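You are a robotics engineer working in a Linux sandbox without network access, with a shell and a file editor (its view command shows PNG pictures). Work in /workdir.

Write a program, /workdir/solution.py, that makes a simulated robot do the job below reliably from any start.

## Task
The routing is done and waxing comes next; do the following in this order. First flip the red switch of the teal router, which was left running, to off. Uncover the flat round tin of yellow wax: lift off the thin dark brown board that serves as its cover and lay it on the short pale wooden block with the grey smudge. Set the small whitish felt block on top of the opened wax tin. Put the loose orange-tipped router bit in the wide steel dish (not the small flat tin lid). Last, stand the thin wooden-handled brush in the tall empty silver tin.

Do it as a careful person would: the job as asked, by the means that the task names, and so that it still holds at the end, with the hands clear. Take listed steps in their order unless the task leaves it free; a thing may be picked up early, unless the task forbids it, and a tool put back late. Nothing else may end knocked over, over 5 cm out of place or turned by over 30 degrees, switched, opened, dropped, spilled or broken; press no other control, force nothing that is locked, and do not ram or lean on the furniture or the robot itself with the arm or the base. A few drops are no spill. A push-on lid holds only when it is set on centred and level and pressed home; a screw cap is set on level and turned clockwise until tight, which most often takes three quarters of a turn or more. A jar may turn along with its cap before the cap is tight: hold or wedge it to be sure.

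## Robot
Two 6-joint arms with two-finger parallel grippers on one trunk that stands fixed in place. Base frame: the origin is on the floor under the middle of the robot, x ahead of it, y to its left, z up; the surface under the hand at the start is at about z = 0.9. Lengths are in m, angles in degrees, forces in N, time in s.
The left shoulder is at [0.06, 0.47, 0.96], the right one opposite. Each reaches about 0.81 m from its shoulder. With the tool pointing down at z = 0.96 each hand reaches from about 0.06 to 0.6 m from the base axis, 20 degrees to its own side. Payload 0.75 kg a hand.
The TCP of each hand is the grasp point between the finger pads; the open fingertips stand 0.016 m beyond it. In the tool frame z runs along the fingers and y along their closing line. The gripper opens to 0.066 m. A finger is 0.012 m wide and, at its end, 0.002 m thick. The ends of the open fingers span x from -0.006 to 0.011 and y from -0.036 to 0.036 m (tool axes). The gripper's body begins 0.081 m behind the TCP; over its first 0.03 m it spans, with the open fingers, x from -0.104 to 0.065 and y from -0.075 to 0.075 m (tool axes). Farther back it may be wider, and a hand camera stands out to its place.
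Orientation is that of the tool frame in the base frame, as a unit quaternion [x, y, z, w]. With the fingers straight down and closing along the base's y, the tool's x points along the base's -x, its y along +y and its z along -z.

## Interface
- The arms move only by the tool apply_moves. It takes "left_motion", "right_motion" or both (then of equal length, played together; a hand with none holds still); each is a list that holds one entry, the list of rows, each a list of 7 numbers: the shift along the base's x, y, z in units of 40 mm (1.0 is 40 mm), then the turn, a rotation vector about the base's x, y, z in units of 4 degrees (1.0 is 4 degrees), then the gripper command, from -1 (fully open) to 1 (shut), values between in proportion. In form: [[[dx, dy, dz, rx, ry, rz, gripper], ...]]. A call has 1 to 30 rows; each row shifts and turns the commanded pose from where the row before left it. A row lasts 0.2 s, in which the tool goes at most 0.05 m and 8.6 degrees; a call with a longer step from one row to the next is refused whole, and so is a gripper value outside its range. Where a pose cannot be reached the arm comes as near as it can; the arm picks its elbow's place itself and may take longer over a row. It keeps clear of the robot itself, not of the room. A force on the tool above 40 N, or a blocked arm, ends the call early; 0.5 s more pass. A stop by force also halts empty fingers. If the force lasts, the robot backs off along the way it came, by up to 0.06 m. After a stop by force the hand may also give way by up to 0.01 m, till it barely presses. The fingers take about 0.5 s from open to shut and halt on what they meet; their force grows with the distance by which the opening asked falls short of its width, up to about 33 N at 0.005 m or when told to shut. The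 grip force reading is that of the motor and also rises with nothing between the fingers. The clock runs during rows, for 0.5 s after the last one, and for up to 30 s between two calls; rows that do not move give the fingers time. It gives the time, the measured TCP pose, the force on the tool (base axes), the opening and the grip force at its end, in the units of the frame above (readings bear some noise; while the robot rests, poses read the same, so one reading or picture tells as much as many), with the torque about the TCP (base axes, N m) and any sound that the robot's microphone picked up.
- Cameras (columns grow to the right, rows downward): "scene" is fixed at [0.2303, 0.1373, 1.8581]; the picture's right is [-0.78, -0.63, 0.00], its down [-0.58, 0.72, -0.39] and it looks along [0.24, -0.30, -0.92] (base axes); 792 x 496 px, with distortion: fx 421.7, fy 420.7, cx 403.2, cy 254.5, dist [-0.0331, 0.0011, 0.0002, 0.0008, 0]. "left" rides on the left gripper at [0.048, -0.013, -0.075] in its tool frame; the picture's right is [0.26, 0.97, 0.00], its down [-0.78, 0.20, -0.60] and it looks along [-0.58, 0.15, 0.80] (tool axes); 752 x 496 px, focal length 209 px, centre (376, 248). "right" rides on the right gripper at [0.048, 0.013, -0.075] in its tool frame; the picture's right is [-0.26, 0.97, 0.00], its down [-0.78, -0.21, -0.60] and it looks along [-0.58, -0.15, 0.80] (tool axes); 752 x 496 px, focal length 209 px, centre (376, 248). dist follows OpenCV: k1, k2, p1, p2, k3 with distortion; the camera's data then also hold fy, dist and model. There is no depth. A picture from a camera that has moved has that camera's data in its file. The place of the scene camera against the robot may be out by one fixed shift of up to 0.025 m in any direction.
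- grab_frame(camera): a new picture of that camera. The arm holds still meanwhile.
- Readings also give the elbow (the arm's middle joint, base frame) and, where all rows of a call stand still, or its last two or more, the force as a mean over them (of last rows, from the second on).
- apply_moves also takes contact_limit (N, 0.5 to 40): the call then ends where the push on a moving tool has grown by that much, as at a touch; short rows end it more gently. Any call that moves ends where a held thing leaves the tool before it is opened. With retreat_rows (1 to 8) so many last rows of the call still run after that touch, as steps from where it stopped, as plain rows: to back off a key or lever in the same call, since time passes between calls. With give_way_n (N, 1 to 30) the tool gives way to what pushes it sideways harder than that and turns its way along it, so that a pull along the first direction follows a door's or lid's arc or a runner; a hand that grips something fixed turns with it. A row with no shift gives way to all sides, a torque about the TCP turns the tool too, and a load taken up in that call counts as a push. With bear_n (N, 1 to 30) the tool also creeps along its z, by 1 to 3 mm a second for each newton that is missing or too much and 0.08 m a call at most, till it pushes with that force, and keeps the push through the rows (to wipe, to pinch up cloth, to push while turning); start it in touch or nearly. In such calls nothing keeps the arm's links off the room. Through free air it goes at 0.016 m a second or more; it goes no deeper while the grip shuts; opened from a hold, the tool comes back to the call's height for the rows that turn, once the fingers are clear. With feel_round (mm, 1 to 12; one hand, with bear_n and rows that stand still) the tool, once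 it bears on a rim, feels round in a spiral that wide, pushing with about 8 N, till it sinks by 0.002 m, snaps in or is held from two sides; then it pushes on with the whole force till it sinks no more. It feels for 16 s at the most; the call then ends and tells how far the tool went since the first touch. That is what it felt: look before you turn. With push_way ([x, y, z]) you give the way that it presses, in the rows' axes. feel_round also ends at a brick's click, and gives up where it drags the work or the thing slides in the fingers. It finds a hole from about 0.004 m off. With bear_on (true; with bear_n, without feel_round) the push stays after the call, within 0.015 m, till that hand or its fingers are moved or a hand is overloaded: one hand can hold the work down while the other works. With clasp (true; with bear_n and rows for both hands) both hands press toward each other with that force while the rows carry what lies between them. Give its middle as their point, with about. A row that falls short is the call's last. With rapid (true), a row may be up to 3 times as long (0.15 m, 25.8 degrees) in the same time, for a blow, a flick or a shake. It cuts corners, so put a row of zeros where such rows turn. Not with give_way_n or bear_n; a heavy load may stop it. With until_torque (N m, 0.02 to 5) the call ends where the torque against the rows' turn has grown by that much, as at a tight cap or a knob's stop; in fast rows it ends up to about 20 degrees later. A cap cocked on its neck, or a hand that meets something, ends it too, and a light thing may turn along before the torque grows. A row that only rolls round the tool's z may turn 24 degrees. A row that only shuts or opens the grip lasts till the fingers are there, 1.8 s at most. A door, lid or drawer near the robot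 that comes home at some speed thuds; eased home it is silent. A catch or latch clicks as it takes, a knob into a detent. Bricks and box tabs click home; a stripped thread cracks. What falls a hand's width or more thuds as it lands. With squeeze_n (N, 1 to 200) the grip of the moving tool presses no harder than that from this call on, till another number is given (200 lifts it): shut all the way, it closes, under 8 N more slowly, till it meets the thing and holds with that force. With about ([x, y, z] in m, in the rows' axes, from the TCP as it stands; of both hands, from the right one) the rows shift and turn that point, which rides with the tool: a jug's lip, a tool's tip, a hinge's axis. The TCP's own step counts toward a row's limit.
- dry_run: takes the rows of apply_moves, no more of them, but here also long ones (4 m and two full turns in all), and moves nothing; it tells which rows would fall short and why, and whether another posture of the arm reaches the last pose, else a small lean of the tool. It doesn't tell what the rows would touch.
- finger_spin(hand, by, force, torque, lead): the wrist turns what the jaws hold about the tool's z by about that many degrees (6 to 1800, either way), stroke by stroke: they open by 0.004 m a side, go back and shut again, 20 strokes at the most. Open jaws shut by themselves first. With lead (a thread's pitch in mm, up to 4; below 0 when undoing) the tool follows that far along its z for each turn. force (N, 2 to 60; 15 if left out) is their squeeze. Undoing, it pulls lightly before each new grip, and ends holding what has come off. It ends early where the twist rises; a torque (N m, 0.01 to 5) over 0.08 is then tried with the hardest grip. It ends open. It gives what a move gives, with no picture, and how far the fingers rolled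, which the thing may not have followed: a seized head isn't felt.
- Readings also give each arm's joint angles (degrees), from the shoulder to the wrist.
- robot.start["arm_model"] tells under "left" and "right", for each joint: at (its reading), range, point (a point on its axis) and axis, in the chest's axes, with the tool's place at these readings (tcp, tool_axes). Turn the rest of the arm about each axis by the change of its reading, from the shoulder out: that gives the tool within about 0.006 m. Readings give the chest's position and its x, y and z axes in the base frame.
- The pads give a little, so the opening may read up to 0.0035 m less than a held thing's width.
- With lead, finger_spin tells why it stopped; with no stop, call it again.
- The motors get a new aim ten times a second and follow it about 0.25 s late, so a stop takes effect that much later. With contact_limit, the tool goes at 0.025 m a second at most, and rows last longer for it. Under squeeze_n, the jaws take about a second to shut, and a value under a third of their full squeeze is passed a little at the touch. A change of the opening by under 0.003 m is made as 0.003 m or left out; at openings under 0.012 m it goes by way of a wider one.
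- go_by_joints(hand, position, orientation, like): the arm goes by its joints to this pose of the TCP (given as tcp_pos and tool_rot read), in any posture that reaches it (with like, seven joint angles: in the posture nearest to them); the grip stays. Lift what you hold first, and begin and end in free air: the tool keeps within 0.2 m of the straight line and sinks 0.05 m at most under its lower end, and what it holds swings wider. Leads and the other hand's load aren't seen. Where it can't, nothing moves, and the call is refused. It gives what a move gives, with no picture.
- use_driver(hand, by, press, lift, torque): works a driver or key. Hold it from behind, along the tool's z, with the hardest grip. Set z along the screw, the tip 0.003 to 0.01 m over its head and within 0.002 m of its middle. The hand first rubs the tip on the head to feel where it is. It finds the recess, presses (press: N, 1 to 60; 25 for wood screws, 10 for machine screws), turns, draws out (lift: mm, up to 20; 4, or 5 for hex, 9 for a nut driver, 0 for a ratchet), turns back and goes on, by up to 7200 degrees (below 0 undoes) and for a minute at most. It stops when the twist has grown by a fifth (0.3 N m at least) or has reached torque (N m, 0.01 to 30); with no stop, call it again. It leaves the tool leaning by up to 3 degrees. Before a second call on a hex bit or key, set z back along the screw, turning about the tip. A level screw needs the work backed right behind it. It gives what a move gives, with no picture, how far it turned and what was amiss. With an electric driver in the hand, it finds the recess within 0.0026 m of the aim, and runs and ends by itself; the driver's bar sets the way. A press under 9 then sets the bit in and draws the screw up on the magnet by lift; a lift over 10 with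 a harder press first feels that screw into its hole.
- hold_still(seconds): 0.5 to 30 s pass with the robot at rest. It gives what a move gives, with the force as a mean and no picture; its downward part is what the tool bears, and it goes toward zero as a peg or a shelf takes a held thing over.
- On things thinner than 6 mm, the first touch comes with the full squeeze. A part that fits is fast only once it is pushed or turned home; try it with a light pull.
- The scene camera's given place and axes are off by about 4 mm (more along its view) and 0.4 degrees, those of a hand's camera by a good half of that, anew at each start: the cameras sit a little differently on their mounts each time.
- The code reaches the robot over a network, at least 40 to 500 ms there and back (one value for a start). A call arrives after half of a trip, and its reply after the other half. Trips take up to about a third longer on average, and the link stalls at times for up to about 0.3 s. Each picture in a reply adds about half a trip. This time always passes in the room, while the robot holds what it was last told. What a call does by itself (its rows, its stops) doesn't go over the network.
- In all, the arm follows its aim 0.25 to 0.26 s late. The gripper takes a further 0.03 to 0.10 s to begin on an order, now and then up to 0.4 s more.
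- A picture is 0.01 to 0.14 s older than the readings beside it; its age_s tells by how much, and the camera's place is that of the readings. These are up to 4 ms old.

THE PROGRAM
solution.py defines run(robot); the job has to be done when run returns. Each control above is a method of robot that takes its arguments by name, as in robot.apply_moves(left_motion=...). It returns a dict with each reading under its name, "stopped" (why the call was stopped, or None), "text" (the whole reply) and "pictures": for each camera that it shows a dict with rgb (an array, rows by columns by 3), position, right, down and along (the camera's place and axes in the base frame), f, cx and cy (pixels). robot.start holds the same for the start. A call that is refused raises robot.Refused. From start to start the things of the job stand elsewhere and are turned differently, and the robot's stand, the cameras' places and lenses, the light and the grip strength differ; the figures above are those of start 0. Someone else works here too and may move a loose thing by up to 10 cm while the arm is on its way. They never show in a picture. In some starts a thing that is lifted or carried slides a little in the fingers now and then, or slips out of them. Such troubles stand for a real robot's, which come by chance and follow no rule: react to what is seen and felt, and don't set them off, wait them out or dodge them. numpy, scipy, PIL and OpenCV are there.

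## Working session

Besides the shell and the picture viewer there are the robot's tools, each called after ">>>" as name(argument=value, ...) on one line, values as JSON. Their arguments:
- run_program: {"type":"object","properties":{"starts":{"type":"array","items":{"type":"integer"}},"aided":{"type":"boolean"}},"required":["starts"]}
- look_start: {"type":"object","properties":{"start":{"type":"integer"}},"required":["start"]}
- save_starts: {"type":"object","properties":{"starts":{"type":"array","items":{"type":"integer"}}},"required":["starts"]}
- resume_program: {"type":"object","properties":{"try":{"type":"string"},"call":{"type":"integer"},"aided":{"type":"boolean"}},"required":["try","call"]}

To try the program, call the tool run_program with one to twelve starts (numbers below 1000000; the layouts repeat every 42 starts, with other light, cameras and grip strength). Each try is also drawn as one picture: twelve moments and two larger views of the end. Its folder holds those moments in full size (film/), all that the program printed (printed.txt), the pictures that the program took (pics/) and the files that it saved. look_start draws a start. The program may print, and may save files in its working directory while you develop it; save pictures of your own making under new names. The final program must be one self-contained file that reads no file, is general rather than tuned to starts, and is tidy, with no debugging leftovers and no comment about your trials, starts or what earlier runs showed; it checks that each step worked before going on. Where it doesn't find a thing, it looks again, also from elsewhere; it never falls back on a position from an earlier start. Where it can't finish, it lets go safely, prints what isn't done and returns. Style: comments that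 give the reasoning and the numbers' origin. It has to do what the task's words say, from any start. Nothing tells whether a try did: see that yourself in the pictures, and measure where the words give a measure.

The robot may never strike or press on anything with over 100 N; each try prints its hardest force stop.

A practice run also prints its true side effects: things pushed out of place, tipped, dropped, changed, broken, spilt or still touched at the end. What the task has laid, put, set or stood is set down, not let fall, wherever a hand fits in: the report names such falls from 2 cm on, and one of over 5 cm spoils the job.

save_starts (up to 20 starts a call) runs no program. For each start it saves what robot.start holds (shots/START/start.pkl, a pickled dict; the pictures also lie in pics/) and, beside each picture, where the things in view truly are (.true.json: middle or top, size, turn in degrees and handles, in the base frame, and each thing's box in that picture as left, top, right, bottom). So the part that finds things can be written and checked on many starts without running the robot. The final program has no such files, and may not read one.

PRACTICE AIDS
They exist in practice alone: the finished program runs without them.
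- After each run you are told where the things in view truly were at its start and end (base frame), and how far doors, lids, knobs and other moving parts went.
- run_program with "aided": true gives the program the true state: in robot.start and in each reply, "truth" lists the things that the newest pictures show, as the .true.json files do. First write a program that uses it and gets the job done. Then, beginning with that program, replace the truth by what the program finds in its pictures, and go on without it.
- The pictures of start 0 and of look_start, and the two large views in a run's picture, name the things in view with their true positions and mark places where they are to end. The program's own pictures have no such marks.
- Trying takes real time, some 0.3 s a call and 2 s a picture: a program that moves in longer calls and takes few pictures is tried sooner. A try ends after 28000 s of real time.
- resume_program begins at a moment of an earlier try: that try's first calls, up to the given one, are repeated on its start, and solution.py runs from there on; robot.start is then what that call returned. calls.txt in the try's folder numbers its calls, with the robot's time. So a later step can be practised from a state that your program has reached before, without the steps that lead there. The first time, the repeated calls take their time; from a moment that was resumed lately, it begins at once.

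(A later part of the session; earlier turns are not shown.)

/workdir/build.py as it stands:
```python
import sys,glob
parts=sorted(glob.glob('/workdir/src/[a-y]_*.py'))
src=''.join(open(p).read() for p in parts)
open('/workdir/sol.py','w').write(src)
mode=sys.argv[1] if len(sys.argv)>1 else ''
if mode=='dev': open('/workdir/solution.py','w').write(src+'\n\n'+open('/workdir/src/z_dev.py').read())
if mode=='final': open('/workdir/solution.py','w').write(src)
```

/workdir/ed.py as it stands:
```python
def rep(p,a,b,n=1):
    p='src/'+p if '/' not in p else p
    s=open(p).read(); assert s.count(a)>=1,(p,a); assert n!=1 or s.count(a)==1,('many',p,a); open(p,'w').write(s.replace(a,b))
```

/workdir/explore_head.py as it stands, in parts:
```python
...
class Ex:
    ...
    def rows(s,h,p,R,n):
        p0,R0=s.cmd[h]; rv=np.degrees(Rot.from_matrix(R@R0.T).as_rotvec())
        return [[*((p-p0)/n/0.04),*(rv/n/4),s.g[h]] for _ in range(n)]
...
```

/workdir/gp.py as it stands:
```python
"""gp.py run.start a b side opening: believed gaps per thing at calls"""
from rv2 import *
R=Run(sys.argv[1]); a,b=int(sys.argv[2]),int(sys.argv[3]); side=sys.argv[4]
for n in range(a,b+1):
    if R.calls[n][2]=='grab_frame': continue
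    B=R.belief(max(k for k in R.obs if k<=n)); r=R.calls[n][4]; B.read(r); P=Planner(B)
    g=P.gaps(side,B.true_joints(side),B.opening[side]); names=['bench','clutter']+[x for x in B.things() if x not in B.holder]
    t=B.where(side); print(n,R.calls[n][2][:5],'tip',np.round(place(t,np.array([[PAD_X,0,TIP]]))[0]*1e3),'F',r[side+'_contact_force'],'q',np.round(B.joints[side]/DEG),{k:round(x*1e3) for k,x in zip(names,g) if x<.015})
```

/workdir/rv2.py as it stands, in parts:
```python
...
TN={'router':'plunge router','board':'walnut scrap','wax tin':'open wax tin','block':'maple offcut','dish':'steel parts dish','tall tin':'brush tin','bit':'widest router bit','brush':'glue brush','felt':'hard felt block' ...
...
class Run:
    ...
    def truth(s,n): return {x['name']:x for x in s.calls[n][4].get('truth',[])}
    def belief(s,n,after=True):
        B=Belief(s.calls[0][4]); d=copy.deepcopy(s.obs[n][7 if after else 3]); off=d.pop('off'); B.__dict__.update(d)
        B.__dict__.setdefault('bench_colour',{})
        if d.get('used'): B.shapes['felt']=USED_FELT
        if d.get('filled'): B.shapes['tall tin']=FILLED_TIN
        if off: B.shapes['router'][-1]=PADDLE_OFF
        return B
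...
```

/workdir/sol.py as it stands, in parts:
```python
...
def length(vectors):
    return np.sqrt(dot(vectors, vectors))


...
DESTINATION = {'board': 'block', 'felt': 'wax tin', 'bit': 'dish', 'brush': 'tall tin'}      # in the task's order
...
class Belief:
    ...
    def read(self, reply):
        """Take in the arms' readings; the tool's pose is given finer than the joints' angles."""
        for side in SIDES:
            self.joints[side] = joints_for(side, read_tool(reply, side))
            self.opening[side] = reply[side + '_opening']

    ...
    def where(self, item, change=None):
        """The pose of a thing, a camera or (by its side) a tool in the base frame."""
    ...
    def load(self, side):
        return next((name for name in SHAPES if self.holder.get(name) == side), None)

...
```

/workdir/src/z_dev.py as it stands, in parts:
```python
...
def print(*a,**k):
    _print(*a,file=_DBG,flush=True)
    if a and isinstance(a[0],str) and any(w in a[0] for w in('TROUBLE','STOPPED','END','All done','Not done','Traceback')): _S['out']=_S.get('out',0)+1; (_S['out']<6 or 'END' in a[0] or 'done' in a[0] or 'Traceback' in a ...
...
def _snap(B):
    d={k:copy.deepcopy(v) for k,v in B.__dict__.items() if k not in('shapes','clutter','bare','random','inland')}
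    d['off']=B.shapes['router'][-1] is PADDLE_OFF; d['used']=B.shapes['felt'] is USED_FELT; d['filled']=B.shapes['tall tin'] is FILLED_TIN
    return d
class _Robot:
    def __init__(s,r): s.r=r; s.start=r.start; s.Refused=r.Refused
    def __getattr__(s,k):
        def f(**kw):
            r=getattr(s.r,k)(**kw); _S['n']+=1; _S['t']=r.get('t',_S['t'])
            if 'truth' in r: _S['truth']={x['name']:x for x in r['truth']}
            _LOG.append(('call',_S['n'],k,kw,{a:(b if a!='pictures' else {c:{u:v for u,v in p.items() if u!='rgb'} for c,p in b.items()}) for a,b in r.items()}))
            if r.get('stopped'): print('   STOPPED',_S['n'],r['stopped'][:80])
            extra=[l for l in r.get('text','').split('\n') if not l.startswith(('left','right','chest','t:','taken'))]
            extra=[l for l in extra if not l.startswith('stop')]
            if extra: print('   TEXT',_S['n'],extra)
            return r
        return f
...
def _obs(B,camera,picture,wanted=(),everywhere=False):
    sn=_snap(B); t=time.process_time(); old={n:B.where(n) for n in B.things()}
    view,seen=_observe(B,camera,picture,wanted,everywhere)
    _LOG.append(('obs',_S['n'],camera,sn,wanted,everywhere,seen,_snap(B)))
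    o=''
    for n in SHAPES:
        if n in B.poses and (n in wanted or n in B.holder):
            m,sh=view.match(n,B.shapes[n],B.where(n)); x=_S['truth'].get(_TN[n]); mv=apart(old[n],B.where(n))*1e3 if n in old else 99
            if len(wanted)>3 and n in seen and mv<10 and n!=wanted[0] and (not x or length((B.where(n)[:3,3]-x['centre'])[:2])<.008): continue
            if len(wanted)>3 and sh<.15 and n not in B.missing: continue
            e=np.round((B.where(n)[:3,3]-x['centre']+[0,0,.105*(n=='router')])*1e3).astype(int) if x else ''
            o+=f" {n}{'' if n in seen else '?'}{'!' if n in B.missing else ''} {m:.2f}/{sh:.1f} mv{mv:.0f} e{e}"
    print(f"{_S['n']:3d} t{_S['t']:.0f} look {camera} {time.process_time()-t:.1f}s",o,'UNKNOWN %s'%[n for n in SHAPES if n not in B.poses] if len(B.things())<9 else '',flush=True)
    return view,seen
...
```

```bash
cd /workdir; export OMP_NUM_THREADS=1; cat > nd.py <<'E'
"""nudges of standing things, large reach misses, weak looks"""
from rv2 import *
import re
for d in sorted(glob.glob(sys.argv[1]),key=lambda d:int(d.split('start')[1])):
    R=Run(d); last={}; o=''
    for n in sorted(R.calls):
        for t,x in R.truth(n).items():
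            k={v:k for k,v in TN.items()}.get(t,t); c=np.array(x['centre'])
            if k in DESTINATION or 'switch' in k or 'router bit' in k or 'battery' in k or 'base' in k or 'size' not in x: continue
            if k in last and length((c-last[k][1])[:2])>.0025: o+=f' [{k} {last[k][0]}-{n} {length(c-last[k][1])*1e3:.0f}mm]'
            last[k]=(n,c)
    txt=open(d+'/dbg.txt').read()
    ms=[(int(a),float(b)) for a,b in re.findall(r'(\d+)   reach x\d miss ([\d.]+)',txt) if float(b)>9]
    print(d[5:],o,'| miss',' '.join('%d:%.0f'%m for m in ms),'| drags',txt.count(' drag ')//2,'stopovers',len(set(re.findall(r'leave .* into bench',txt)))>0,flush=True)
E
python3 nd.py 'runs/013_start*'
```

```text
013_start7  [brass bench dog 69-83 971mm] | miss  | drags 0 stopovers False
013_start17  [brass bench dog 79-82 971mm] | miss  | drags 0 stopovers False
013_start20  [brass bench dog 69-72 971mm] | miss  | drags 0 stopovers False
013_start21  [wax tin 81-82 4mm] [wax tin 82-83 4mm] [brass bench dog 84-99 971mm] | miss 81:10 83:15 | drags 0 stopovers True
013_start23  [brass bench dog 69-72 971mm] [dish 91-92 6mm] | miss  | drags 0 stopovers True
013_start24  [brass bench dog 88-106 971mm] | miss  | drags 0 stopovers False
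013_start25  [brass bench dog 5-7 971mm] [brass bench dog 8-28 971mm] [brass bench dog 70-73 971mm] [dish 92-93 4mm] | miss  | drags 0 stopovers False
013_start27  [brass bench dog 74-77 971mm] | miss  | drags 0 stopovers False
013_start28  [brass bench dog 5-7 971mm] [brass bench dog 8-25 971mm] [brass bench dog 67-82 971mm] | miss  | drags 0 stopovers False
013_start29  [brass bench dog 72-93 971mm] | miss  | drags 0 stopovers False
```

```bash
cd /workdir; export OMP_NUM_THREADS=1; sed -i "s/or 'base' in k/or 'base' in k or 'dog' in k/" nd.py; ./dd 13.23 86 95 "bit dish"; python3 gp.py 13.23 89 93 right | cut -c1-150; ./dd 13.25 87 95 "bit dish"; python3 gp.py 13.25 90 94 right | cut -c1-150; ./dd 13.21 70 88 "felt wax tin" | grep -v pick
```

```text
 86 t184 look right 0.2s dish 0.62/0.9 mv3 e[ 3 -8 1] bit 0.61/0.5 mv7 e[ 3 -12 -1]
 86 leave right cost 2.7 az -91 tilt 32 q [ 25 23 89 -28 85 121] into dish leg [ 0 0 62] 0.0s
 88 t187 look right 0.3s dish 0.64/0.7 mv2 e[ 4 -7 1] bit 0.59/0.6 mv2 e[ 3 -9 -1]
 88 leave right cost 2.4 az -92 tilt 32 q [ 25 23 89 -28 85 120] into dish leg [ 0 0 62] 0.0s
 88 reach x0 miss 2.8 [-1.5 1.3 -0.7] F
 89 reach x1 miss 2.1 [1.1 1.4 0.2]
 90 t190 look right 0.3s dish 0.63/0.6 mv1 e[ 4 -7 1] bit 0.48/0.5 mv4 e[ 3 -9 0]
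 91 reach x1 miss 1.5 [-0. 0.8 0.8]
 93 reach x1 miss 2.5 [ 0.7 -0. -1.8]
 95 t198 look right 0.9s bit 0.43/1.0 mv11 e[ 2 -6 -3]
89 apply tip [ 466. -393.  932.] F [2.4, 1.7, 5.8] q [ 25.  22.  87. -26.  87. 117.] {}
91 apply tip [ 465. -393.  918.] F [9.8, 5.1, 12.7] q [ 25.  23.  89. -27.  85. 119.] {'bench': 15, 'dish': 3}
92 apply tip [ 464. -394.  919.] F [-3.1, 0.7, 8.2] q [ 25.  23.  89. -27.  85. 119.] {'bench': 15, 'dish': 3}
93 apply tip [ 466. -356.  976.] F [-16.0, -9.8, -4.8] q [ 29.  23.  78. -25.  97. 117.] {}
 87 t170 look right 0.3s dish 0.79/0.7 mv1 e[-3 -7 1] bit 0.51/0.5 mv1 e[ 0 -4 -3]
 87 leave right cost 2.5 az 27 tilt 30 q [ 40 -7 128 -13 30 23] into dish leg [ 0 0 62] 0.0s
 88 reach x1 miss 3.6 [-1.1 0.1 3.3]
 90 reach x2 miss 5.1 [1.8 0.1 4.2]
 91 t176 look right 0.3s dish 0.67/0.6 mv2 e[-2 -6 1] bit 0.48/0.6 mv9 e[ 1 -5 -6]
 92 reach x1 miss 0.9 [ 0.4 -0.2 -0.1]
 94 reach x1 miss 3.6 [ 0.9 -2.9 -0.4]
90 apply tip [ 371. -247.  936.] F [-1.6, 0.1, -11.3] q [ 42.  -8. 126. -16.  31.  21.] {}
92 apply tip [ 369. -248.  918.] F [2.5, 0.8, 13.0] q [ 42.  -6. 129. -18.  27.  23.] {'bench': 14, 'dish': 2}
93 apply tip [ 368. -245.  917.] F [-2.4, 1.9, 7.6] q [ 42.  -6. 129. -17.  27.  23.] {'bench': 14, 'dish': 2}
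94 apply tip [ 337. -265.  977.] F [1.4, -0.2, -10.5] q [ 43. -18. 127. -14.  40.  20.] {}
 70 t147 look left 0.2s wax tin 0.83/0.5 mv1 e[ 2 5 -1] felt 0.76/0.9 mv3 e[2 5 1]
 70 leave left cost 0.2 az -50 tilt 18 q [ 18 6 106 12 53 142] into wax tin leg [ 0 0 62] 0.0s
 72 t149 look left 0.2s wax tin? 0.69/0.1 mv0 e[ 2 5 -1] felt 0.75/0.9 mv4 e[3 6 0]
 73 t149 look scene 0.2s wax tin 0.84/0.8 mv2 e[ 1 6 -1] felt 0.65/0.7 mv13 e[3 6 1]
 73 leave left cost 1.2 az -52 tilt 33 q [ 13 2 118 34 38 120] into wax tin leg [ 0 0 62] 0.0s
 75 t152 look left 0.2s wax tin? 0.00/0.0 mv0 e[ 1 6 -1] felt 0.74/0.9 mv7 e[3 6 1]
 76 t152 look scene 0.2s wax tin 0.81/0.8 mv5 e[ 2 6 -1] felt 0.50/0.8 mv7 e[6 3 1]
 76 leave left cost 0.7 az -57 tilt 30 q [ 12 3 114 30 44 117] into wax tin leg [ 0 0 62] 0.0s
 77 reach x1 miss 1.1 [ 0.1 0.6 -0.7]
 78 reach x1 miss 1.4 [-1. 0.5 0.3]
 79 t158 look left 0.1s wax tin 0.93/0.2 mv2 e[ 3 5 -1] felt 0.75/0.9 mv10 e[4 5 0]
 81 reach x2 miss 10.0 [ 2.8 -1.4 8.1]
 83 reach x1 miss 14.6 [ -4.5 0.1 -11.8]
 84 t165 look left 0.6s felt 0.78/1.0 mv17 e[4 6 0]
 86 t171 look scene 0.8s
 88 t178 look right 0.2s
```

```bash
cd /workdir; export OMP_NUM_THREADS=1; cat > sl.py <<'E'
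"""slips: what, where, landing"""
from rv2 import *
for d in sorted(glob.glob(sys.argv[1])):
    try: R=Run(d)
    except Exception: continue
    for n,e in sorted(R.calls.items()):
        if e[4].get('stopped'):
            B=R.belief(max(k for k in R.obs if k<=n)); side=list(e[3])[0].split('_')[0]
            shut=max(k for k in R.calls if k<n and R.calls[k][2]=='apply_moves' and R.calls[k][4][side+'_opening']>.003 and R.calls[k-1][4].get(side+'_opening',0)>R.calls[k][4][side+'_opening']+.01)
            o=R.calls[shut][4][side+'_opening']; p0=np.array(R.calls[shut][4][side+'_tcp_pos']); p1=np.array(e[4][side+'_tcp_pos'])
            name=min(DESTINATION,key=lambda x:length(B.where(x)[:3,3]-p0)-(x in B.holder))
            later=[R.truth(k)[TN[name]] for k in range(n+1,min(n+9,max(R.calls))) if TN[name] in R.truth(k)]
            print(d[5:],n,'+%d calls %.1fs'%(n-shut,e[4]['t']-R.calls[shut][4]['t']),name,'hand moved',np.round((p1-p0)*1e3),'landed',later and (np.round((later[-1]['centre']-p0)*1e3),later[-1].get('tilt')),e[4]['stopped'][27:60])
E
python3 sl.py 'runs/0[01][0-39]_start*' | cut -c1-170
```

```text
009_start0 39 +8 calls 11.1s board hand moved [175.  23.  57.] landed (array([199.,  22.,  39.]), 1) ): the force on the tool passed i
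009_start0 47 +16 calls 25.4s board hand moved [175.  23.  58.] landed (array([200.,  23.,  41.]), 1) ): the force on the tool passed i
009_start0 55 +24 calls 39.9s board hand moved [177.  23.  59.] landed (array([201.,  24.,  39.]), 1) ): the force on the tool passed i
009_start0 56 +25 calls 41.1s board hand moved [175.  32.  49.] landed (array([201.,  24.,  41.]), 1) ): the force on the tool passed i
009_start0 64 +33 calls 55.4s board hand moved [177.  24.  59.] landed (array([203.,  24.,  40.]), 1) ): the force on the tool passed i
009_start0 65 +34 calls 56.6s board hand moved [176.  32.  49.] landed (array([201.,  24.,  39.]), 0) ): the force on the tool passed i
009_start0 73 +42 calls 70.6s board hand moved [177.  24.  58.] landed (array([202.,  23.,  38.]), 0) ): the force on the tool passed i
009_start0 81 +50 calls 85.1s board hand moved [179.  24.  57.] landed (array([-49., 196., -41.]), 0) ): the force on the tool passed i
009_start1 46 +10 calls 17.7s board hand moved [222. 109.  -4.] landed (array([228.,  98.,  30.]), 0) ): the force on the tool passed i
009_start1 55 +19 calls 39.5s board hand moved [206. 116.  49.] landed (array([247.,  93., -18.]), 1) ): the force on the tool passed i
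009_start1 64 +28 calls 58.8s board hand moved [226. 110. -12.] landed (array([214., 145.,  13.]), 8) ): the force on the tool passed i
009_start1 65 +29 calls 61.3s board hand moved [218. 128.  37.] landed (array([206., 137.,  20.]), 8) ): the force on the tool passed i
009_start1 66 +30 calls 62.9s board hand moved [214. 136.  33.] landed (array([207., 137.,  20.]), 8) ): the force on the tool passed i
009_start1 67 +31 calls 64.5s board hand moved [210. 144.  31.] landed (array([97., 56., -2.]), 1) ): the force on the tool passed i
009_start1 68 +32 calls 66.3s board hand moved [205. 156.  34.] landed (array([97., 56., -3.]), 1) ): the force on the tool passed i
009_start1 69 +33 calls 68.1s board hand moved [198. 169.  37.] landed (array([96., 58.,  7.]), 1) ): the force on the tool passed i
009_start1 71 +35 calls 70.7s board hand moved [192. 157.  35.] landed (array([ 97.,  54., -41.]), 0) ): the force on the tool passed i
009_start1 73 +37 calls 73.5s board hand moved [186. 150.  40.] landed (array([ 99.,  55., -52.]), 0) ): the force on the tool passed i
009_start4 34 +2 calls 3.5s board hand moved [-2.  1. 62.] landed (array([ -2., -23., -11.]), 0) ): the held thing left the tool; 
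009_start4 45 +2 calls 3.3s board hand moved [ 0.  1. 59.] landed (array([ 1., -4., -8.]), 0) ): the held thing left the tool; 
009_start4 124 +2 calls 3.5s brush hand moved [  3. -29.  45.] landed (array([-24.,  46., -22.]), 0) d): the held thing left the tool;
011_start7 104 +2 calls 3.7s brush hand moved [-4.  0. 63.] landed (array([-122., -193., -913.]), 180) d): the held thing left the tool;
012_start11 71 +5 calls 14.8s felt hand moved [-12. 170. 106.] landed (array([ 22., 195., -10.]), 0) d): the held thing left the tool;
012_start11 134 +2 calls 3.6s brush hand moved [-1.  2. 58.] landed (array([-39.,  18., -12.]), 0) d): the held thing left the tool;
012_start7 82 +2 calls 3.6s bit hand moved [ 1. -3. 62.] landed (array([-45.,  12., -15.]), 180) d): the held thing left the tool;
013_start21 32 +1 calls 2.4s board hand moved [ 0. -0. 16.] landed (array([ -1., -43., -19.]), 0) ): the held thing left the tool; 
013_start24 102 +2 calls 3.5s bit hand moved [ 31. -10.  47.] landed (array([ 18.,   1., -19.]), 0) d): the held thing left the tool;
```

```bash
cd /workdir; export OMP_NUM_THREADS=1; python3 - <<'E'
from ed import rep
rep('z_dev.py','''            r=getattr(s.r,k)(**kw); _S['n']+=1;''','''            fake=_inject(kw) if k=='apply_moves' and _INJECT else None
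            r=getattr(s.r,k)(**kw)
            if fake: r['stopped']='stopped (injected): the held thing left the tool '+fake
            _S['n']+=1;''')
rep('z_dev.py','''class _Robot:''','''_INJECT=True; _RNG=np.random.default_rng(); _DROP={}
def _inject(kw):
    (key,(rows,)),=kw.items(); B=_S.get('B'); name=B and B.load(key.split('_')[0]); rows=np.array(rows)
    if not name or B.opening[key.split('_')[0]]<.003 or rows[0,6]<.99 or np.abs(rows[:,:6]).max()<.01: return
    _DROP.setdefault(name,int(_RNG.choice([2,2,3,3,4]))); _DROP[name]-=1
    if _DROP[name]: return
    cut=min(24,int(len(rows)*_RNG.uniform(.5,1))); rows=rows[:cut]; a=_RNG.uniform(0,6.28); kick=np.array([np.cos(a),np.sin(a),.1,0,0,0,0])*.6
    tail=np.zeros((6,7)); tail[0]=tail[1]=kick; tail[:3,6]=-1; tail[3:,6]=1; tail[2]-=kick; tail[3]-=kick
    kw[key]=[np.vstack([rows,tail]).tolist()]; return name
class _Robot:''')
rep('z_dev.py','''    sn=_snap(B); t=''','''    _S['B']=B; sn=_snap(B); t=''')
E
python3 build.py dev
```

```text
(no output)
```

>>> run_program(starts=[30,31,33,34,35,36], aided=true)

```text
start 30: the program ran to its end; ended at 483 s after 248 calls; force stops 0; side effects: none; picture: runs/014_start30/film.png
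truly, at the start (base frame, m): router switch middle [0.554, 0.05, 1.04], turned to 24.0 degrees (shut -24.0, open 24.0); walnut scrap middle [0.51, 0.24, 0.936], turned -90.0 degrees; maple offcut middle [0.719, 0.284, 0.91], turned 172.0 degrees; hard felt block middle [0.565, 0.141, 0.91], turned 77.0 degrees; open wax tin middle [0.51, 0.24, 0.915], turned -90.0 degrees; widest router bit middle [0.554, -0.075, 0.93], turned 94.0 degrees; steel parts dish middle [0.476, -0.289, 0.921], turned 0.0 degrees; glue brush middle [0.439, 0.042, 0.904], turned 5.0 degrees; brush tin middle [0.694, -0.147, 0.942], turned 81.0 degrees; blue-banded battery middle [0.6, 0.05, 1.099], turned -90.0 degrees; plunge router middle [0.6, 0.05, 1.005], turned -90.0 degrees; router base middle [0.599, 0.049, 0.912], slid to -0.0 (shut 0.0, open 0.014); wax tin lid middle [0.659, -0.425, 0.904], turned -90.0 degrees
truly, at the end (base frame, m): router switch middle [0.554, 0.05, 1.03], turned to -24.0 degrees (shut -24.0, open 24.0); walnut scrap middle [0.72, 0.284, 0.926], turned -8.0 degrees; maple offcut middle [0.719, 0.284, 0.91], turned 172.0 degrees; hard felt block middle [0.511, 0.241, 0.94], turned 155.0 degrees; open wax tin middle [0.51, 0.24, 0.915], turned -90.0 degrees; widest router bit middle [0.479, -0.281, 0.923], turned 117.0 degrees; steel parts dish middle [0.476, -0.289, 0.921], turned 0.0 degrees; glue brush middle [0.674, -0.15, 0.979], turned -173.0 degrees; brush tin middle [0.694, -0.147, 0.942], turned 81.0 degrees; glue-specked bar clamp middle [0.416, 0.686, 0.917], turned -95.0 degrees; glue-specked bar clamp trigger middle [0.429, 0.642, 0.917], turned to -0.0 degrees (shut 0.0, open 20.0); glue-specked bar clamp release lever middle [0.438, 0.679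, 0.917], turned to -0.0 degrees (shut 0.0, open 10.0); steel rule middle [0.51, 0.707, 0.921], turned -148.0 degrees; glue-specked bar clamp bar middle [0.55, 0.696, 0.917], slid to 0.1159 (shut 0.0, open 0.198)
truly, parts that move: router switch turns from -24 (shut) to 24 (open) degrees: 24 at the start, -24 to 24 on the way, -24 at the end; router base slides from 0 (shut) to 14 (open) mm: -0 at the start, -0 to -0 on the way, -0 at the end; glue-specked bar clamp trigger turns from 0 (shut) to 20 (open) degrees: -0 at the start, -0 to -0 on the way, -0 at the end; glue-specked bar clamp release lever turns from 0 (shut) to 10 (open) degrees: -0 at the start, -0 to -0 on the way, -0 at the end; glue-specked bar clamp bar slides from 0 (shut) to 198 (open) mm: 115.9 at the start, 115.9 to 115.9 on the way, 115.9 at the end; router bit turns from 0 (shut) to 360 (open) degrees: 172890 at the start, 172890 to 198805 on the way, 198805 at the end
   STOPPED 37 stopped (injected): the held thing left the tool board
   STOPPED 96 stopped (injected): the held thing left the tool felt
   STOPPED 133 stopped in row 4 (right hand): the held thing left the tool; the commanded pose 
   STOPPED 150 stopped (injected): the held thing left the tool bit
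   STOPPED 187 stopped (injected): the held thing left the tool brush
All done.
END sim 476 real 598 cpu 74

start 31: the program ran to its end; ended at 573 s after 203 calls; force stops 0; side effects: none; picture: runs/014_start31/film.png
truly, at the start (base frame, m): router switch middle [0.504, 0.0, 1.04], turned to 24.0 degrees (shut -24.0, open 24.0); walnut scrap middle [0.46, 0.19, 0.936], turned -90.0 degrees; maple offcut middle [0.633, 0.281, 0.91], turned 129.0 degrees; hard felt block middle [0.474, 0.047, 0.91], turned -35.0 degrees; open wax tin middle [0.46, 0.19, 0.915], turned -90.0 degrees; widest router bit middle [0.559, -0.143, 0.93], turned 6.0 degrees; steel parts dish middle [0.438, -0.291, 0.921], turned 143.0 degrees; glue brush middle [0.352, 0.063, 0.904], turned -115.0 degrees; brush tin middle [0.654, -0.169, 0.942], turned 59.0 degrees; blue-banded battery middle [0.55, 0.0, 1.099], turned -90.0 degrees; plunge router middle [0.55, 0.0, 1.005], turned -90.0 degrees; router base middle [0.549, -0.001, 0.912], slid to -0.0 (shut 0.0, open 0.014)
truly, at the end (base frame, m): router switch middle [0.504, -0.001, 1.03], turned to -24.0 degrees (shut -24.0, open 24.0); walnut scrap middle [0.633, 0.28, 0.926], turned -51.0 degrees; maple offcut middle [0.633, 0.281, 0.91], turned 129.0 degrees; hard felt block middle [0.475, 0.115, 0.922], turned 48.0 degrees; open wax tin middle [0.46, 0.191, 0.915], turned -90.0 degrees; widest router bit middle [0.559, -0.143, 0.93], turned 6.0 degrees; steel parts dish middle [0.438, -0.291, 0.921], turned 143.0 degrees; glue brush middle [0.352, 0.063, 0.904], turned -115.0 degrees; brush tin middle [0.654, -0.169, 0.942], turned 59.0 degrees; glue-specked bar clamp middle [0.366, 0.636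, 0.917], turned -95.0 degrees; glue-specked bar clamp trigger middle [0.379, 0.592, 0.917], turned to -0.0 degrees (shut 0.0, open 20.0); glue-specked bar clamp release lever middle [0.388, 0.629, 0.917], turned to -0.0 degrees (shut 0.0, open 10.0); steel rule middle [0.46, 0.657, 0.921], turned -148.0 degrees; glue-specked bar clamp bar middle [0.5, 0.646, 0.917], slid to 0.1159 (shut 0.0, open 0.198)
truly, parts that move: router switch turns from -24 (shut) to 24 (open) degrees: 24 at the start, -24 to 24 on the way, -24 at the end; router base slides from 0 (shut) to 14 (open) mm: -0 at the start, -0 to 1.6 on the way, -0 at the end; glue-specked bar clamp trigger turns from 0 (shut) to 20 (open) degrees: -0 at the start, -0 to -0 on the way, -0 at the end; glue-specked bar clamp release lever turns from 0 (shut) to 10 (open) degrees: -0 at the start, -0 to -0 on the way, -0 at the end; glue-specked bar clamp bar slides from 0 (shut) to 198 (open) mm: 115.9 at the start, 115.9 to 115.9 on the way, 115.9 at the end; router bit turns from 0 (shut) to 360 (open) degrees: 159220 at the start, 159220 to 190424 on the way, 190424 at the end
   STOPPED 36 stopped (injected): the held thing left the tool board
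   STOPPED 73 stopped (injected): the held thing left the tool felt
 78 TROUBLE the felt is not where it was
 82 TROUBLE the felt is not where it was
120 TROUBLE the felt is nowhere to be seen
Not done: move the felt to the wax tin, move the bit to the dish, move the brush to the tall tin, check the board, check the felt, check the bit, check the brush
END sim 573 real 649 cpu 100

start 33: the program ran to its end; ended at 383 s after 196 calls; force stops 1, the hardest at 40 N; side effects: none; picture: runs/014_start33/film.png
truly, at the start (base frame, m): router switch middle [0.454, 0.0, 1.04], turned to 24.0 degrees (shut -24.0, open 24.0); walnut scrap middle [0.41, 0.19, 0.936], turned -90.0 degrees; maple offcut middle [0.53, 0.29, 0.91], turned -179.0 degrees; hard felt block middle [0.32, 0.099, 0.91], turned 61.0 degrees; open wax tin middle [0.41, 0.19, 0.915], turned -90.0 degrees; widest router bit middle [0.5, -0.196, 0.93], turned 45.0 degrees; steel parts dish middle [0.467, -0.325, 0.921], turned 103.0 degrees; glue brush middle [0.283, -0.223, 0.904], turned 94.0 degrees; brush tin middle [0.635, -0.174, 0.942], turned 159.0 degrees; blue-banded battery middle [0.5, 0.0, 1.099], turned -90.0 degrees; plunge router middle [0.5, 0.0, 1.005], turned -90.0 degrees; router base middle [0.499, -0.001, 0.912], slid to -0.0 (shut 0.0, open 0.014)
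truly, at the end (base frame, m): router switch middle [0.454, 0.001, 1.03], turned to -24.0 degrees (shut -24.0, open 24.0); walnut scrap middle [0.528, 0.291, 0.926], turned 1.0 degrees; maple offcut middle [0.53, 0.29, 0.91], turned -179.0 degrees; hard felt block middle [0.41, 0.188, 0.94], turned 122.0 degrees; open wax tin middle [0.41, 0.189, 0.915], turned -90.0 degrees; widest router bit middle [0.473, -0.322, 0.923], turned -91.0 degrees; steel parts dish middle [0.467, -0.325, 0.921], turned 103.0 degrees; glue brush middle [0.634, -0.174, 0.99], turned 46.0 degrees; brush tin middle [0.635, -0.174, 0.942], turned 159.0 degrees; glue-specked bar clamp middle [0.316, 0.636, 0.917], turned -95.0 degrees; glue-specked bar clamp trigger middle [0.329, 0.592, 0.917], turned to -0.0 degrees (shut 0.0, open 20.0); glue-specked bar clamp release lever middle [0.338, 0.629, 0.917], turned to -0.0 degrees (shut 0.0, open 10.0); steel rule middle [0.41, 0.657, 0.921], turned -148.0 degrees; glue-specked bar clamp bar middle [0.45, 0.646, 0.917], slid to 0.1159 (shut 0.0, open 0.198)
truly, parts that move: router switch turns from -24 (shut) to 24 (open) degrees: 24 at the start, -24 to 24 on the way, -24 at the end; router base slides from 0 (shut) to 14 (open) mm: -0 at the start, -0 to 0.3 on the way, -0 at the end; glue-specked bar clamp trigger turns from 0 (shut) to 20 (open) degrees: -0 at the start, -0 to -0 on the way, -0 at the end; glue-specked bar clamp release lever turns from 0 (shut) to 10 (open) degrees: -0 at the start, -0 to -0 on the way, -0 at the end; glue-specked bar clamp bar slides from 0 (shut) to 198 (open) mm: 115.9 at the start, 115.9 to 115.9 on the way, 115.9 at the end; router bit turns from 0 (shut) to 360 (open) degrees: 161448 at the start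, 161448 to 188960 on the way, 188960 at the end
   STOPPED 34 stopped (injected): the held thing left the tool board
   STOPPED 66 stopped (injected): the held thing left the tool felt
   STOPPED 103 stopped (injected): the held thing left the tool bit
   STOPPED 147 stopped (injected): the held thing left the tool brush
   STOPPED 160 stopped in row 5 (right hand): the force on the tool passed its limit at 40 N (t
All done.
END sim 376 real 510 cpu 58

start 34: the program ran to its end; ended at 488 s after 233 calls; force stops 1, the hardest at 40 N; side effects: dog was pushed out of place; picture: runs/014_start34/film.png
truly, at the start (base frame, m): router switch middle [0.504, 0.1, 1.04], turned to 24.0 degrees (shut -24.0, open 24.0); walnut scrap middle [0.46, 0.29, 0.936], turned -90.0 degrees; maple offcut middle [0.72, 0.418, 0.91], turned -68.0 degrees; hard felt block middle [0.555, 0.227, 0.91], turned 172.0 degrees; open wax tin middle [0.46, 0.29, 0.915], turned -90.0 degrees; widest router bit middle [0.527, -0.064, 0.93], turned -138.0 degrees; steel parts dish middle [0.44, -0.198, 0.921], turned 141.0 degrees; glue brush middle [0.352, 0.104, 0.904], turned -76.0 degrees; brush tin middle [0.666, -0.181, 0.942], turned -4.0 degrees; glue-specked bar clamp middle [0.366, 0.736, 0.917], turned -95.0 degrees; glue-specked bar clamp trigger middle [0.379, 0.692, 0.917], turned to -0.0 degrees (shut 0.0, open 20.0); glue-specked bar clamp release lever middle [0.388, 0.729, 0.917], turned to -0.0 degrees (shut 0.0, open 10.0); steel rule middle [0.46, 0.757, 0.921], turned -148.0 degrees; glue-specked bar clamp bar middle [0.5, 0.746, 0.917], slid to 0.1159 (shut 0.0, open 0.198); wax tin lid middle [0.609, -0.375, 0.904], turned -90.0 degrees
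truly, at the end (base frame, m): router switch middle [0.505, 0.1, 1.03], turned to -24.0 degrees (shut -24.0, open 24.0); walnut scrap middle [0.74, 0.418, 0.926], turned -27.0 degrees; maple offcut middle [0.74, 0.418, 0.91], turned -71.0 degrees; hard felt block middle [0.458, 0.288, 0.94], turned 172.0 degrees; open wax tin middle [0.46, 0.29, 0.915], turned -90.0 degrees; widest router bit middle [0.438, -0.191, 0.923], turned 29.0 degrees; steel parts dish middle [0.44, -0.198, 0.921], turned 141.0 degrees; glue brush middle [0.658, -0.199, 0.983], turned -115.0 degrees; brush tin middle [0.666, -0.181, 0.942], turned -4.0 degrees; glue-specked bar clamp trigger middle [0.379, 0.692, 0.917], turned to -0.0 degrees (shut 0.0, open 20.0); glue-specked bar clamp middle [0.366, 0.736, 0.917], turned -95.0 degrees; glue-specked bar clamp release lever middle [0.388, 0.729, 0.917], turned to -0.0 degrees (shut 0.0, open 10.0); steel rule middle [0.46, 0.757, 0.921], turned -148.0 degrees; glue-specked bar clamp bar middle [0.5, 0.746, 0.917], slid to 0.1159 (shut 0.0, open 0.198)
truly, parts that move: router switch turns from -24 (shut) to 24 (open) degrees: 24 at the start, -24 to 24 on the way, -24 at the end; glue-specked bar clamp trigger turns from 0 (shut) to 20 (open) degrees: -0 at the start, -0 to -0 on the way, -0 at the end; glue-specked bar clamp release lever turns from 0 (shut) to 10 (open) degrees: -0 at the start, -0 to -0 on the way, -0 at the end; glue-specked bar clamp bar slides from 0 (shut) to 198 (open) mm: 115.9 at the start, 115.9 to 115.9 on the way, 115.9 at the end; router base slides from 0 (shut) to 14 (open) mm: -0 at the start, -0 to 0.1 on the way, -0 at the end; router bit turns from 0 (shut) to 360 (open) degrees: 205983 at the start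, 205983 to 252220 on the way, 252220 at the end
   STOPPED 47 stopped (injected): the held thing left the tool board
 51 TROUBLE no hand can get at the board
 52 TROUBLE no hand can get at the board
 53 TROUBLE no hand can get at the board
   STOPPED 74 stopped in row 5 (left hand): the force on the tool passed its limit at 40 N (th
All done.
END sim 479 real 628 cpu 91

start 35: the program ran to its end; ended at 485 s after 190 calls; force stops 0; side effects: none; picture: runs/014_start35/film.png
truly, at the start (base frame, m): router switch middle [0.504, 0.0, 1.04], turned to 24.0 degrees (shut -24.0, open 24.0); walnut scrap middle [0.46, 0.19, 0.936], turned -90.0 degrees; maple offcut middle [0.631, 0.259, 0.91], turned 74.0 degrees; hard felt block middle [0.482, 0.06, 0.91], turned -172.0 degrees; open wax tin middle [0.46, 0.19, 0.915], turned -90.0 degrees; widest router bit middle [0.559, -0.131, 0.93], turned -9.0 degrees; steel parts dish middle [0.389, -0.275, 0.921], turned -89.0 degrees; glue brush middle [0.437, -0.063, 0.904], turned -70.0 degrees; brush tin middle [0.594, -0.294, 0.942], turned -152.0 degrees; blue-banded battery middle [0.55, 0.0, 1.099], turned -90.0 degrees; plunge router middle [0.55, 0.0, 1.005], turned -90.0 degrees; router base middle [0.549, -0.001, 0.912], slid to -0.0 (shut 0.0, open 0.014)
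truly, at the end (base frame, m): 
truly, parts that move: router switch turns from -24 (shut) to 24 (open) degrees: 24 at the start, -24 to 24 on the way, -24 at the end; router base slides from 0 (shut) to 14 (open) mm: -0 at the start, -0 to 1.7 on the way, -0 at the end; glue-specked bar clamp trigger turns from 0 (shut) to 20 (open) degrees: -0 at the start, -0 to -0 on the way, -0 at the end; glue-specked bar clamp release lever turns from 0 (shut) to 10 (open) degrees: -0 at the start, -0 to -0 on the way, -0 at the end; glue-specked bar clamp bar slides from 0 (shut) to 198 (open) mm: 115.9 at the start, 115.9 to 115.9 on the way, 115.9 at the end; router bit turns from 0 (shut) to 360 (open) degrees: 158954 at the start, 158954 to 189758 on the way, 189758 at the end
   STOPPED 37 stopped (injected): the held thing left the tool board
   STOPPED 72 stopped (injected): the held thing left the tool felt
   STOPPED 111 stopped (injected): the held thing left the tool bit
124 TROUBLE no hand can get at the bit
129 TROUBLE the bit is not where it was
Not done: move the bit to the dish, move the brush to the tall tin, check the board, check the felt, check the bit, check the brush
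END sim 485 real 547 cpu 84

start 36: the program ran to its end; ended at 426 s after 207 calls; force stops 0; side effects: none; picture: runs/014_start36/film.png
truly, at the start (base frame, m): router switch middle [0.504, 0.1, 1.04], turned to 24.0 degrees (shut -24.0, open 24.0); walnut scrap middle [0.46, 0.29, 0.936], turned -90.0 degrees; maple offcut middle [0.622, 0.371, 0.91], turned 52.0 degrees; hard felt block middle [0.461, 0.037, 0.91], turned -124.0 degrees; open wax tin middle [0.46, 0.29, 0.915], turned -90.0 degrees; widest router bit middle [0.402, -0.064, 0.93], turned -82.0 degrees; steel parts dish middle [0.411, -0.188, 0.921], turned -28.0 degrees; glue brush middle [0.346, 0.159, 0.904], turned -120.0 degrees; brush tin middle [0.627, -0.104, 0.942], turned 112.0 degrees; glue-specked bar clamp middle [0.366, 0.736, 0.917], turned -95.0 degrees; glue-specked bar clamp trigger middle [0.379, 0.692, 0.917], turned to -0.0 degrees (shut 0.0, open 20.0); glue-specked bar clamp release lever middle [0.388, 0.729, 0.917], turned to -0.0 degrees (shut 0.0, open 10.0); steel rule middle [0.46, 0.757, 0.921], turned -148.0 degrees; glue-specked bar clamp bar middle [0.5, 0.746, 0.917], slid to 0.1159 (shut 0.0, open 0.198); wax tin lid middle [0.609, -0.375, 0.904], turned -90.0 degrees
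truly, at the end (base frame, m): router switch middle [0.504, 0.1, 1.03], turned to -24.0 degrees (shut -24.0, open 24.0); walnut scrap middle [0.621, 0.371, 0.926], turned 22.0 degrees; maple offcut middle [0.622, 0.371, 0.91], turned 52.0 degrees; hard felt block middle [0.459, 0.29, 0.94], turned 150.0 degrees; open wax tin middle [0.458, 0.286, 0.915], turned -89.0 degrees; widest router bit middle [0.415, -0.184, 0.923], turned -58.0 degrees; steel parts dish middle [0.411, -0.188, 0.921], turned -28.0 degrees; glue brush middle [0.625, -0.104, 0.99], turned -113.0 degrees; brush tin middle [0.627, -0.104, 0.942], turned 112.0 degrees
truly, parts that move: router switch turns from -24 (shut) to 24 (open) degrees: 24 at the start, -24 to 24 on the way, -24 at the end; glue-specked bar clamp trigger turns from 0 (shut) to 20 (open) degrees: -0 at the start, -0 to -0 on the way, -0 at the end; glue-specked bar clamp release lever turns from 0 (shut) to 10 (open) degrees: -0 at the start, -0 to -0 on the way, -0 at the end; glue-specked bar clamp bar slides from 0 (shut) to 198 (open) mm: 115.9 at the start, 115.9 to 115.9 on the way, 115.9 at the end; router base slides from 0 (shut) to 14 (open) mm: -0 at the start, -0 to 2.1 on the way, -0 at the end; router bit turns from 0 (shut) to 360 (open) degrees: 153998 at the start, 153998 to 194149 on the way, 194149 at the end; third cabinet top drawer slides from 0 (shut) to 380 (open) mm: -0 at the start, -0 to -0 on the way, -0 at the end
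   STOPPED 37 stopped (injected): the held thing left the tool board
   STOPPED 78 stopped (injected): the held thing left the tool felt
   STOPPED 92 stopped in row 5 (left hand): the held thing left the tool; the commanded pose i
   STOPPED 129 stopped (injected): the held thing left the tool bit
   STOPPED 171 stopped (injected): the held thing left the tool brush
All done.
END sim 416 real 534 cpu 68
```

```bash
cd /workdir; export OMP_NUM_THREADS=1; ./dd 14.34 40 92 "board" | grep -v "reach x.*miss [0-5]\." | head -50; echo; ./dd 14.35 108 135 "bit" | head -24; echo; ./dd 14.33 156 164 brush;  python3 gp.py 14.33 159 160 right
```

```text
 41 shut 49.0
 44 t94 look left 0.2s board 0.80/1.0 mv2 e[2 9 1]
 44 leave left cost 1.6 az 7 tilt 24 q [ 6 41 54 -6 61 14] into block leg [-21 -2 58] 0.0s
 46 t98 look left 0.2s board 0.87/1.0 mv1 e[ 1 13 0]
 46 leave left cost 1.7 az 7 tilt 24 q [ 6 41 55 -6 61 15] into block leg [-20 -3 58] 0.0s
 51 t111 look scene 2.0s board 0.88/0.7 mv34 e[ 9 16 -20]
 51 pick board NOWHERE 0.2s
 51 pick board NOWHERE 0.2s
 51 drag NOWHERE 1.8s
 51 TROUBLE no hand can get at the board
 52 t111 look scene 2.0s board 0.87/0.7 mv0 e[ 9 16 -20]
 52 pick board NOWHERE 0.2s
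 52 pick board NOWHERE 0.2s
 52 drag NOWHERE 1.8s
 52 TROUBLE no hand can get at the board
 53 t111 look scene 1.9s board 0.87/0.7 mv0 e[ 9 16 -20]
 53 pick board NOWHERE 0.2s
 53 pick board NOWHERE 0.2s
 53 drag NOWHERE 1.7s
 53 TROUBLE no hand can get at the board
 54 t111 look scene 1.4s board 0.87/1.0 mv22 e[ 2 11 0]
 54 pick board left cost 7.1 az 21 tilt 24 q [ 4 34 68 -12 58 -150] into block leg [ 0 0 62] 0.6s
 54 pick board left cost 5.8 az 21 tilt 24 q [ 4 34 66 -12 59 30] into bench leg [ 0 0 62] 0.5s
 54 drag left cost 10.5 az 40 tilt 30 q [ 8 41 58 -25 63 -125] into None leg [-92 -92 0] 1.1s
 56 t135 look left 0.2s board 0.93/1.0 mv1 e[ 2 11 0]
 56 drag left cost 10.3 az 40 tilt 30 q [ 8 41 58 -25 63 -125] into None leg [-113 -65 0] 0.9s
 57 shut 0.0
 59 t140 look left 0.1s board 0.95/0.7 mv0 e[ 2 11 0]
 60 reach x1 miss 13.8 [ 2. -3.7 12.1]
 64 t151 look left 1.2s board 0.77/0.6 mv95 e[ -5 9 -15]
 66 t159 look scene 0.8s board 0.86/0.8 mv5 e[ -3 12 -15]
 66 pick board NOWHERE 0.4s
 66 pick board NOWHERE 0.5s
 66 drag left cost 3.1 az 20 tilt 15 q [ 3 41 58 -6 68 -65] into None leg [-97 -26 0] 0.1s
 68 t166 look left 0.2s board 0.74/0.6 mv9 e[ 2 8 -15]
 68 drag left cost 3.8 az 20 tilt 15 q [ 3 42 56 -6 69 -65] into None leg [-50 87 0] 0.1s
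 69 shut 0.0
 72 t171 look left 0.1s board 0.81/0.4 mv1 e[ 2 8 -15]
 73 reach x1 miss 27.9 [ 4.3 -0.2 25.4]
 75 reach x1 miss 8.9 [-0. 0.6 -8.2]
 78 t182 look scene 0.9s board 0.85/0.8 mv14 e[ -5 11 -16]
 78 pick board NOWHERE 0.4s
 78 pick board NOWHERE 0.5s
 78 drag left cost 4.0 az 0 tilt 15 q [ 1 43 54 0 69 -89] into None leg [-71 71 0] 0.1s
 80 t190 look left 0.2s board 0.79/0.5 mv13 e[ 2 7 -15]
 80 drag left cost 4.9 az 0 tilt 15 q [ 2 41 57 0 67 -88] into None leg [-26 97 0] 0.1s
 81 shut 0.0
 84 t194 look left 0.1s board 0.83/0.4 mv1 e[ 3 8 -15]
 85 reach x1 miss 24.1 [ 0.3 0.4 22.3]
 87 reach x1 miss 46.5 [ -8.5 17.7 -38.1]

108 reach x1 miss 3.3 [-0.4 -1. -2.5]
109 reach x1 miss 1.9 [-0.8 1.1 0.9]
110 t209 look right 0.2s bit 0.74/0.3 mv2 e
110 leave right cost 1.9 az -90 tilt 30 q [ 43 22 89 -22 91 137] into dish leg [ 0 0 62] 0.0s
114 t219 look scene 0.9s bit?! 0.01/1.0 mv0 e
116 t223 look right 0.8s bit?! 0.01/0.9 mv0 e
119 t234 look left 0.8s bit?! 0.01/1.0 mv0 e
121 t242 look scene 2.7s bit 0.76/1.0 mv226 e
121 pick bit right cost 1.5 az 17 tilt 40 q [ 50 28 79 -31 42 -129] into dish leg [ 0 0 62] 0.4s
124 t254 look right 0.9s bit 0.54/1.0 mv105 e
124 pick bit NOWHERE 0.1s
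124 pick bit NOWHERE 0.2s
124 TROUBLE no hand can get at the bit
127 t264 look scene 0.9s bit 0.75/1.0 mv105 e
127 pick bit right cost 1.6 az 33 tilt 48 q [ 47 23 90 -29 22 37] into dish leg [ 0 0 62] 0.4s
129 t270 look right 0.8s bit?! 0.01/1.0 mv0 e
129 TROUBLE the bit is not where it was
131 t276 look scene 0.9s bit 0.74/1.0 mv0 e
131 pick bit right cost 1.7 az 17 tilt 64 q [ 54 26 96 -91 32 109] into dish leg [ 0 0 62] 0.3s
133 t282 look right 0.7s bit?! 0.03/1.0 mv0 e
133 TROUBLE the bit is not where it was
135 t288 look scene 0.9s bit 0.46/0.8 mv132 e
135 pick bit right cost 6.2 az 20 tilt 24 q [ 47 38 63 -12 57 -149] into dish leg [-19 -7 58] 0.7s
135 pick bit right cost 6.0 az 20 tilt 32 q [ 48 34 73 -20 45 -142] into bench leg [-25 -9 54] 0.6s

156 t310 look right 0.1s brush 0.76/0.6 mv0 e[ 4 -2 0]
159 reach x3 miss 9.4 [2.1 0.5 8.4]
161 reach x1 miss 5.5 [-2.1 0.7 -4.1]
164 t324 look scene 0.9s brush 0.77/1.0 mv1 e[ 4 -1 0]
164 pick brush right cost 8.0 az -38 tilt 28 q [ 35 39 62 -28 72 114] into tall tin leg [ 0 0 62] 1.2s
164 pick brush right cost 5.6 az 89 tilt 24 q [ 17 40 60 24 73 102] into bench leg [ 0 0 62] 0.5s
159 apply tip [ 576. -257.  910.] F [-0.3, -1.9, 23.6] q [ 22.  32.  71.   4.  62. -24.] {'bench': 8, 'brush': 1}
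160 apply tip [ 578. -257.  911.] F [-2.4, -1.0, -1.1] q [ 22.  32.  71.   4.  61. -24.] {'bench': 9, 'brush': 2}
```

```bash
cd /workdir; export OMP_NUM_THREADS=1; python3 rv2.py 14.34:51,68+14.35:114,124+14.33:156+14.31:76 && echo ok
```

```text
ok
```

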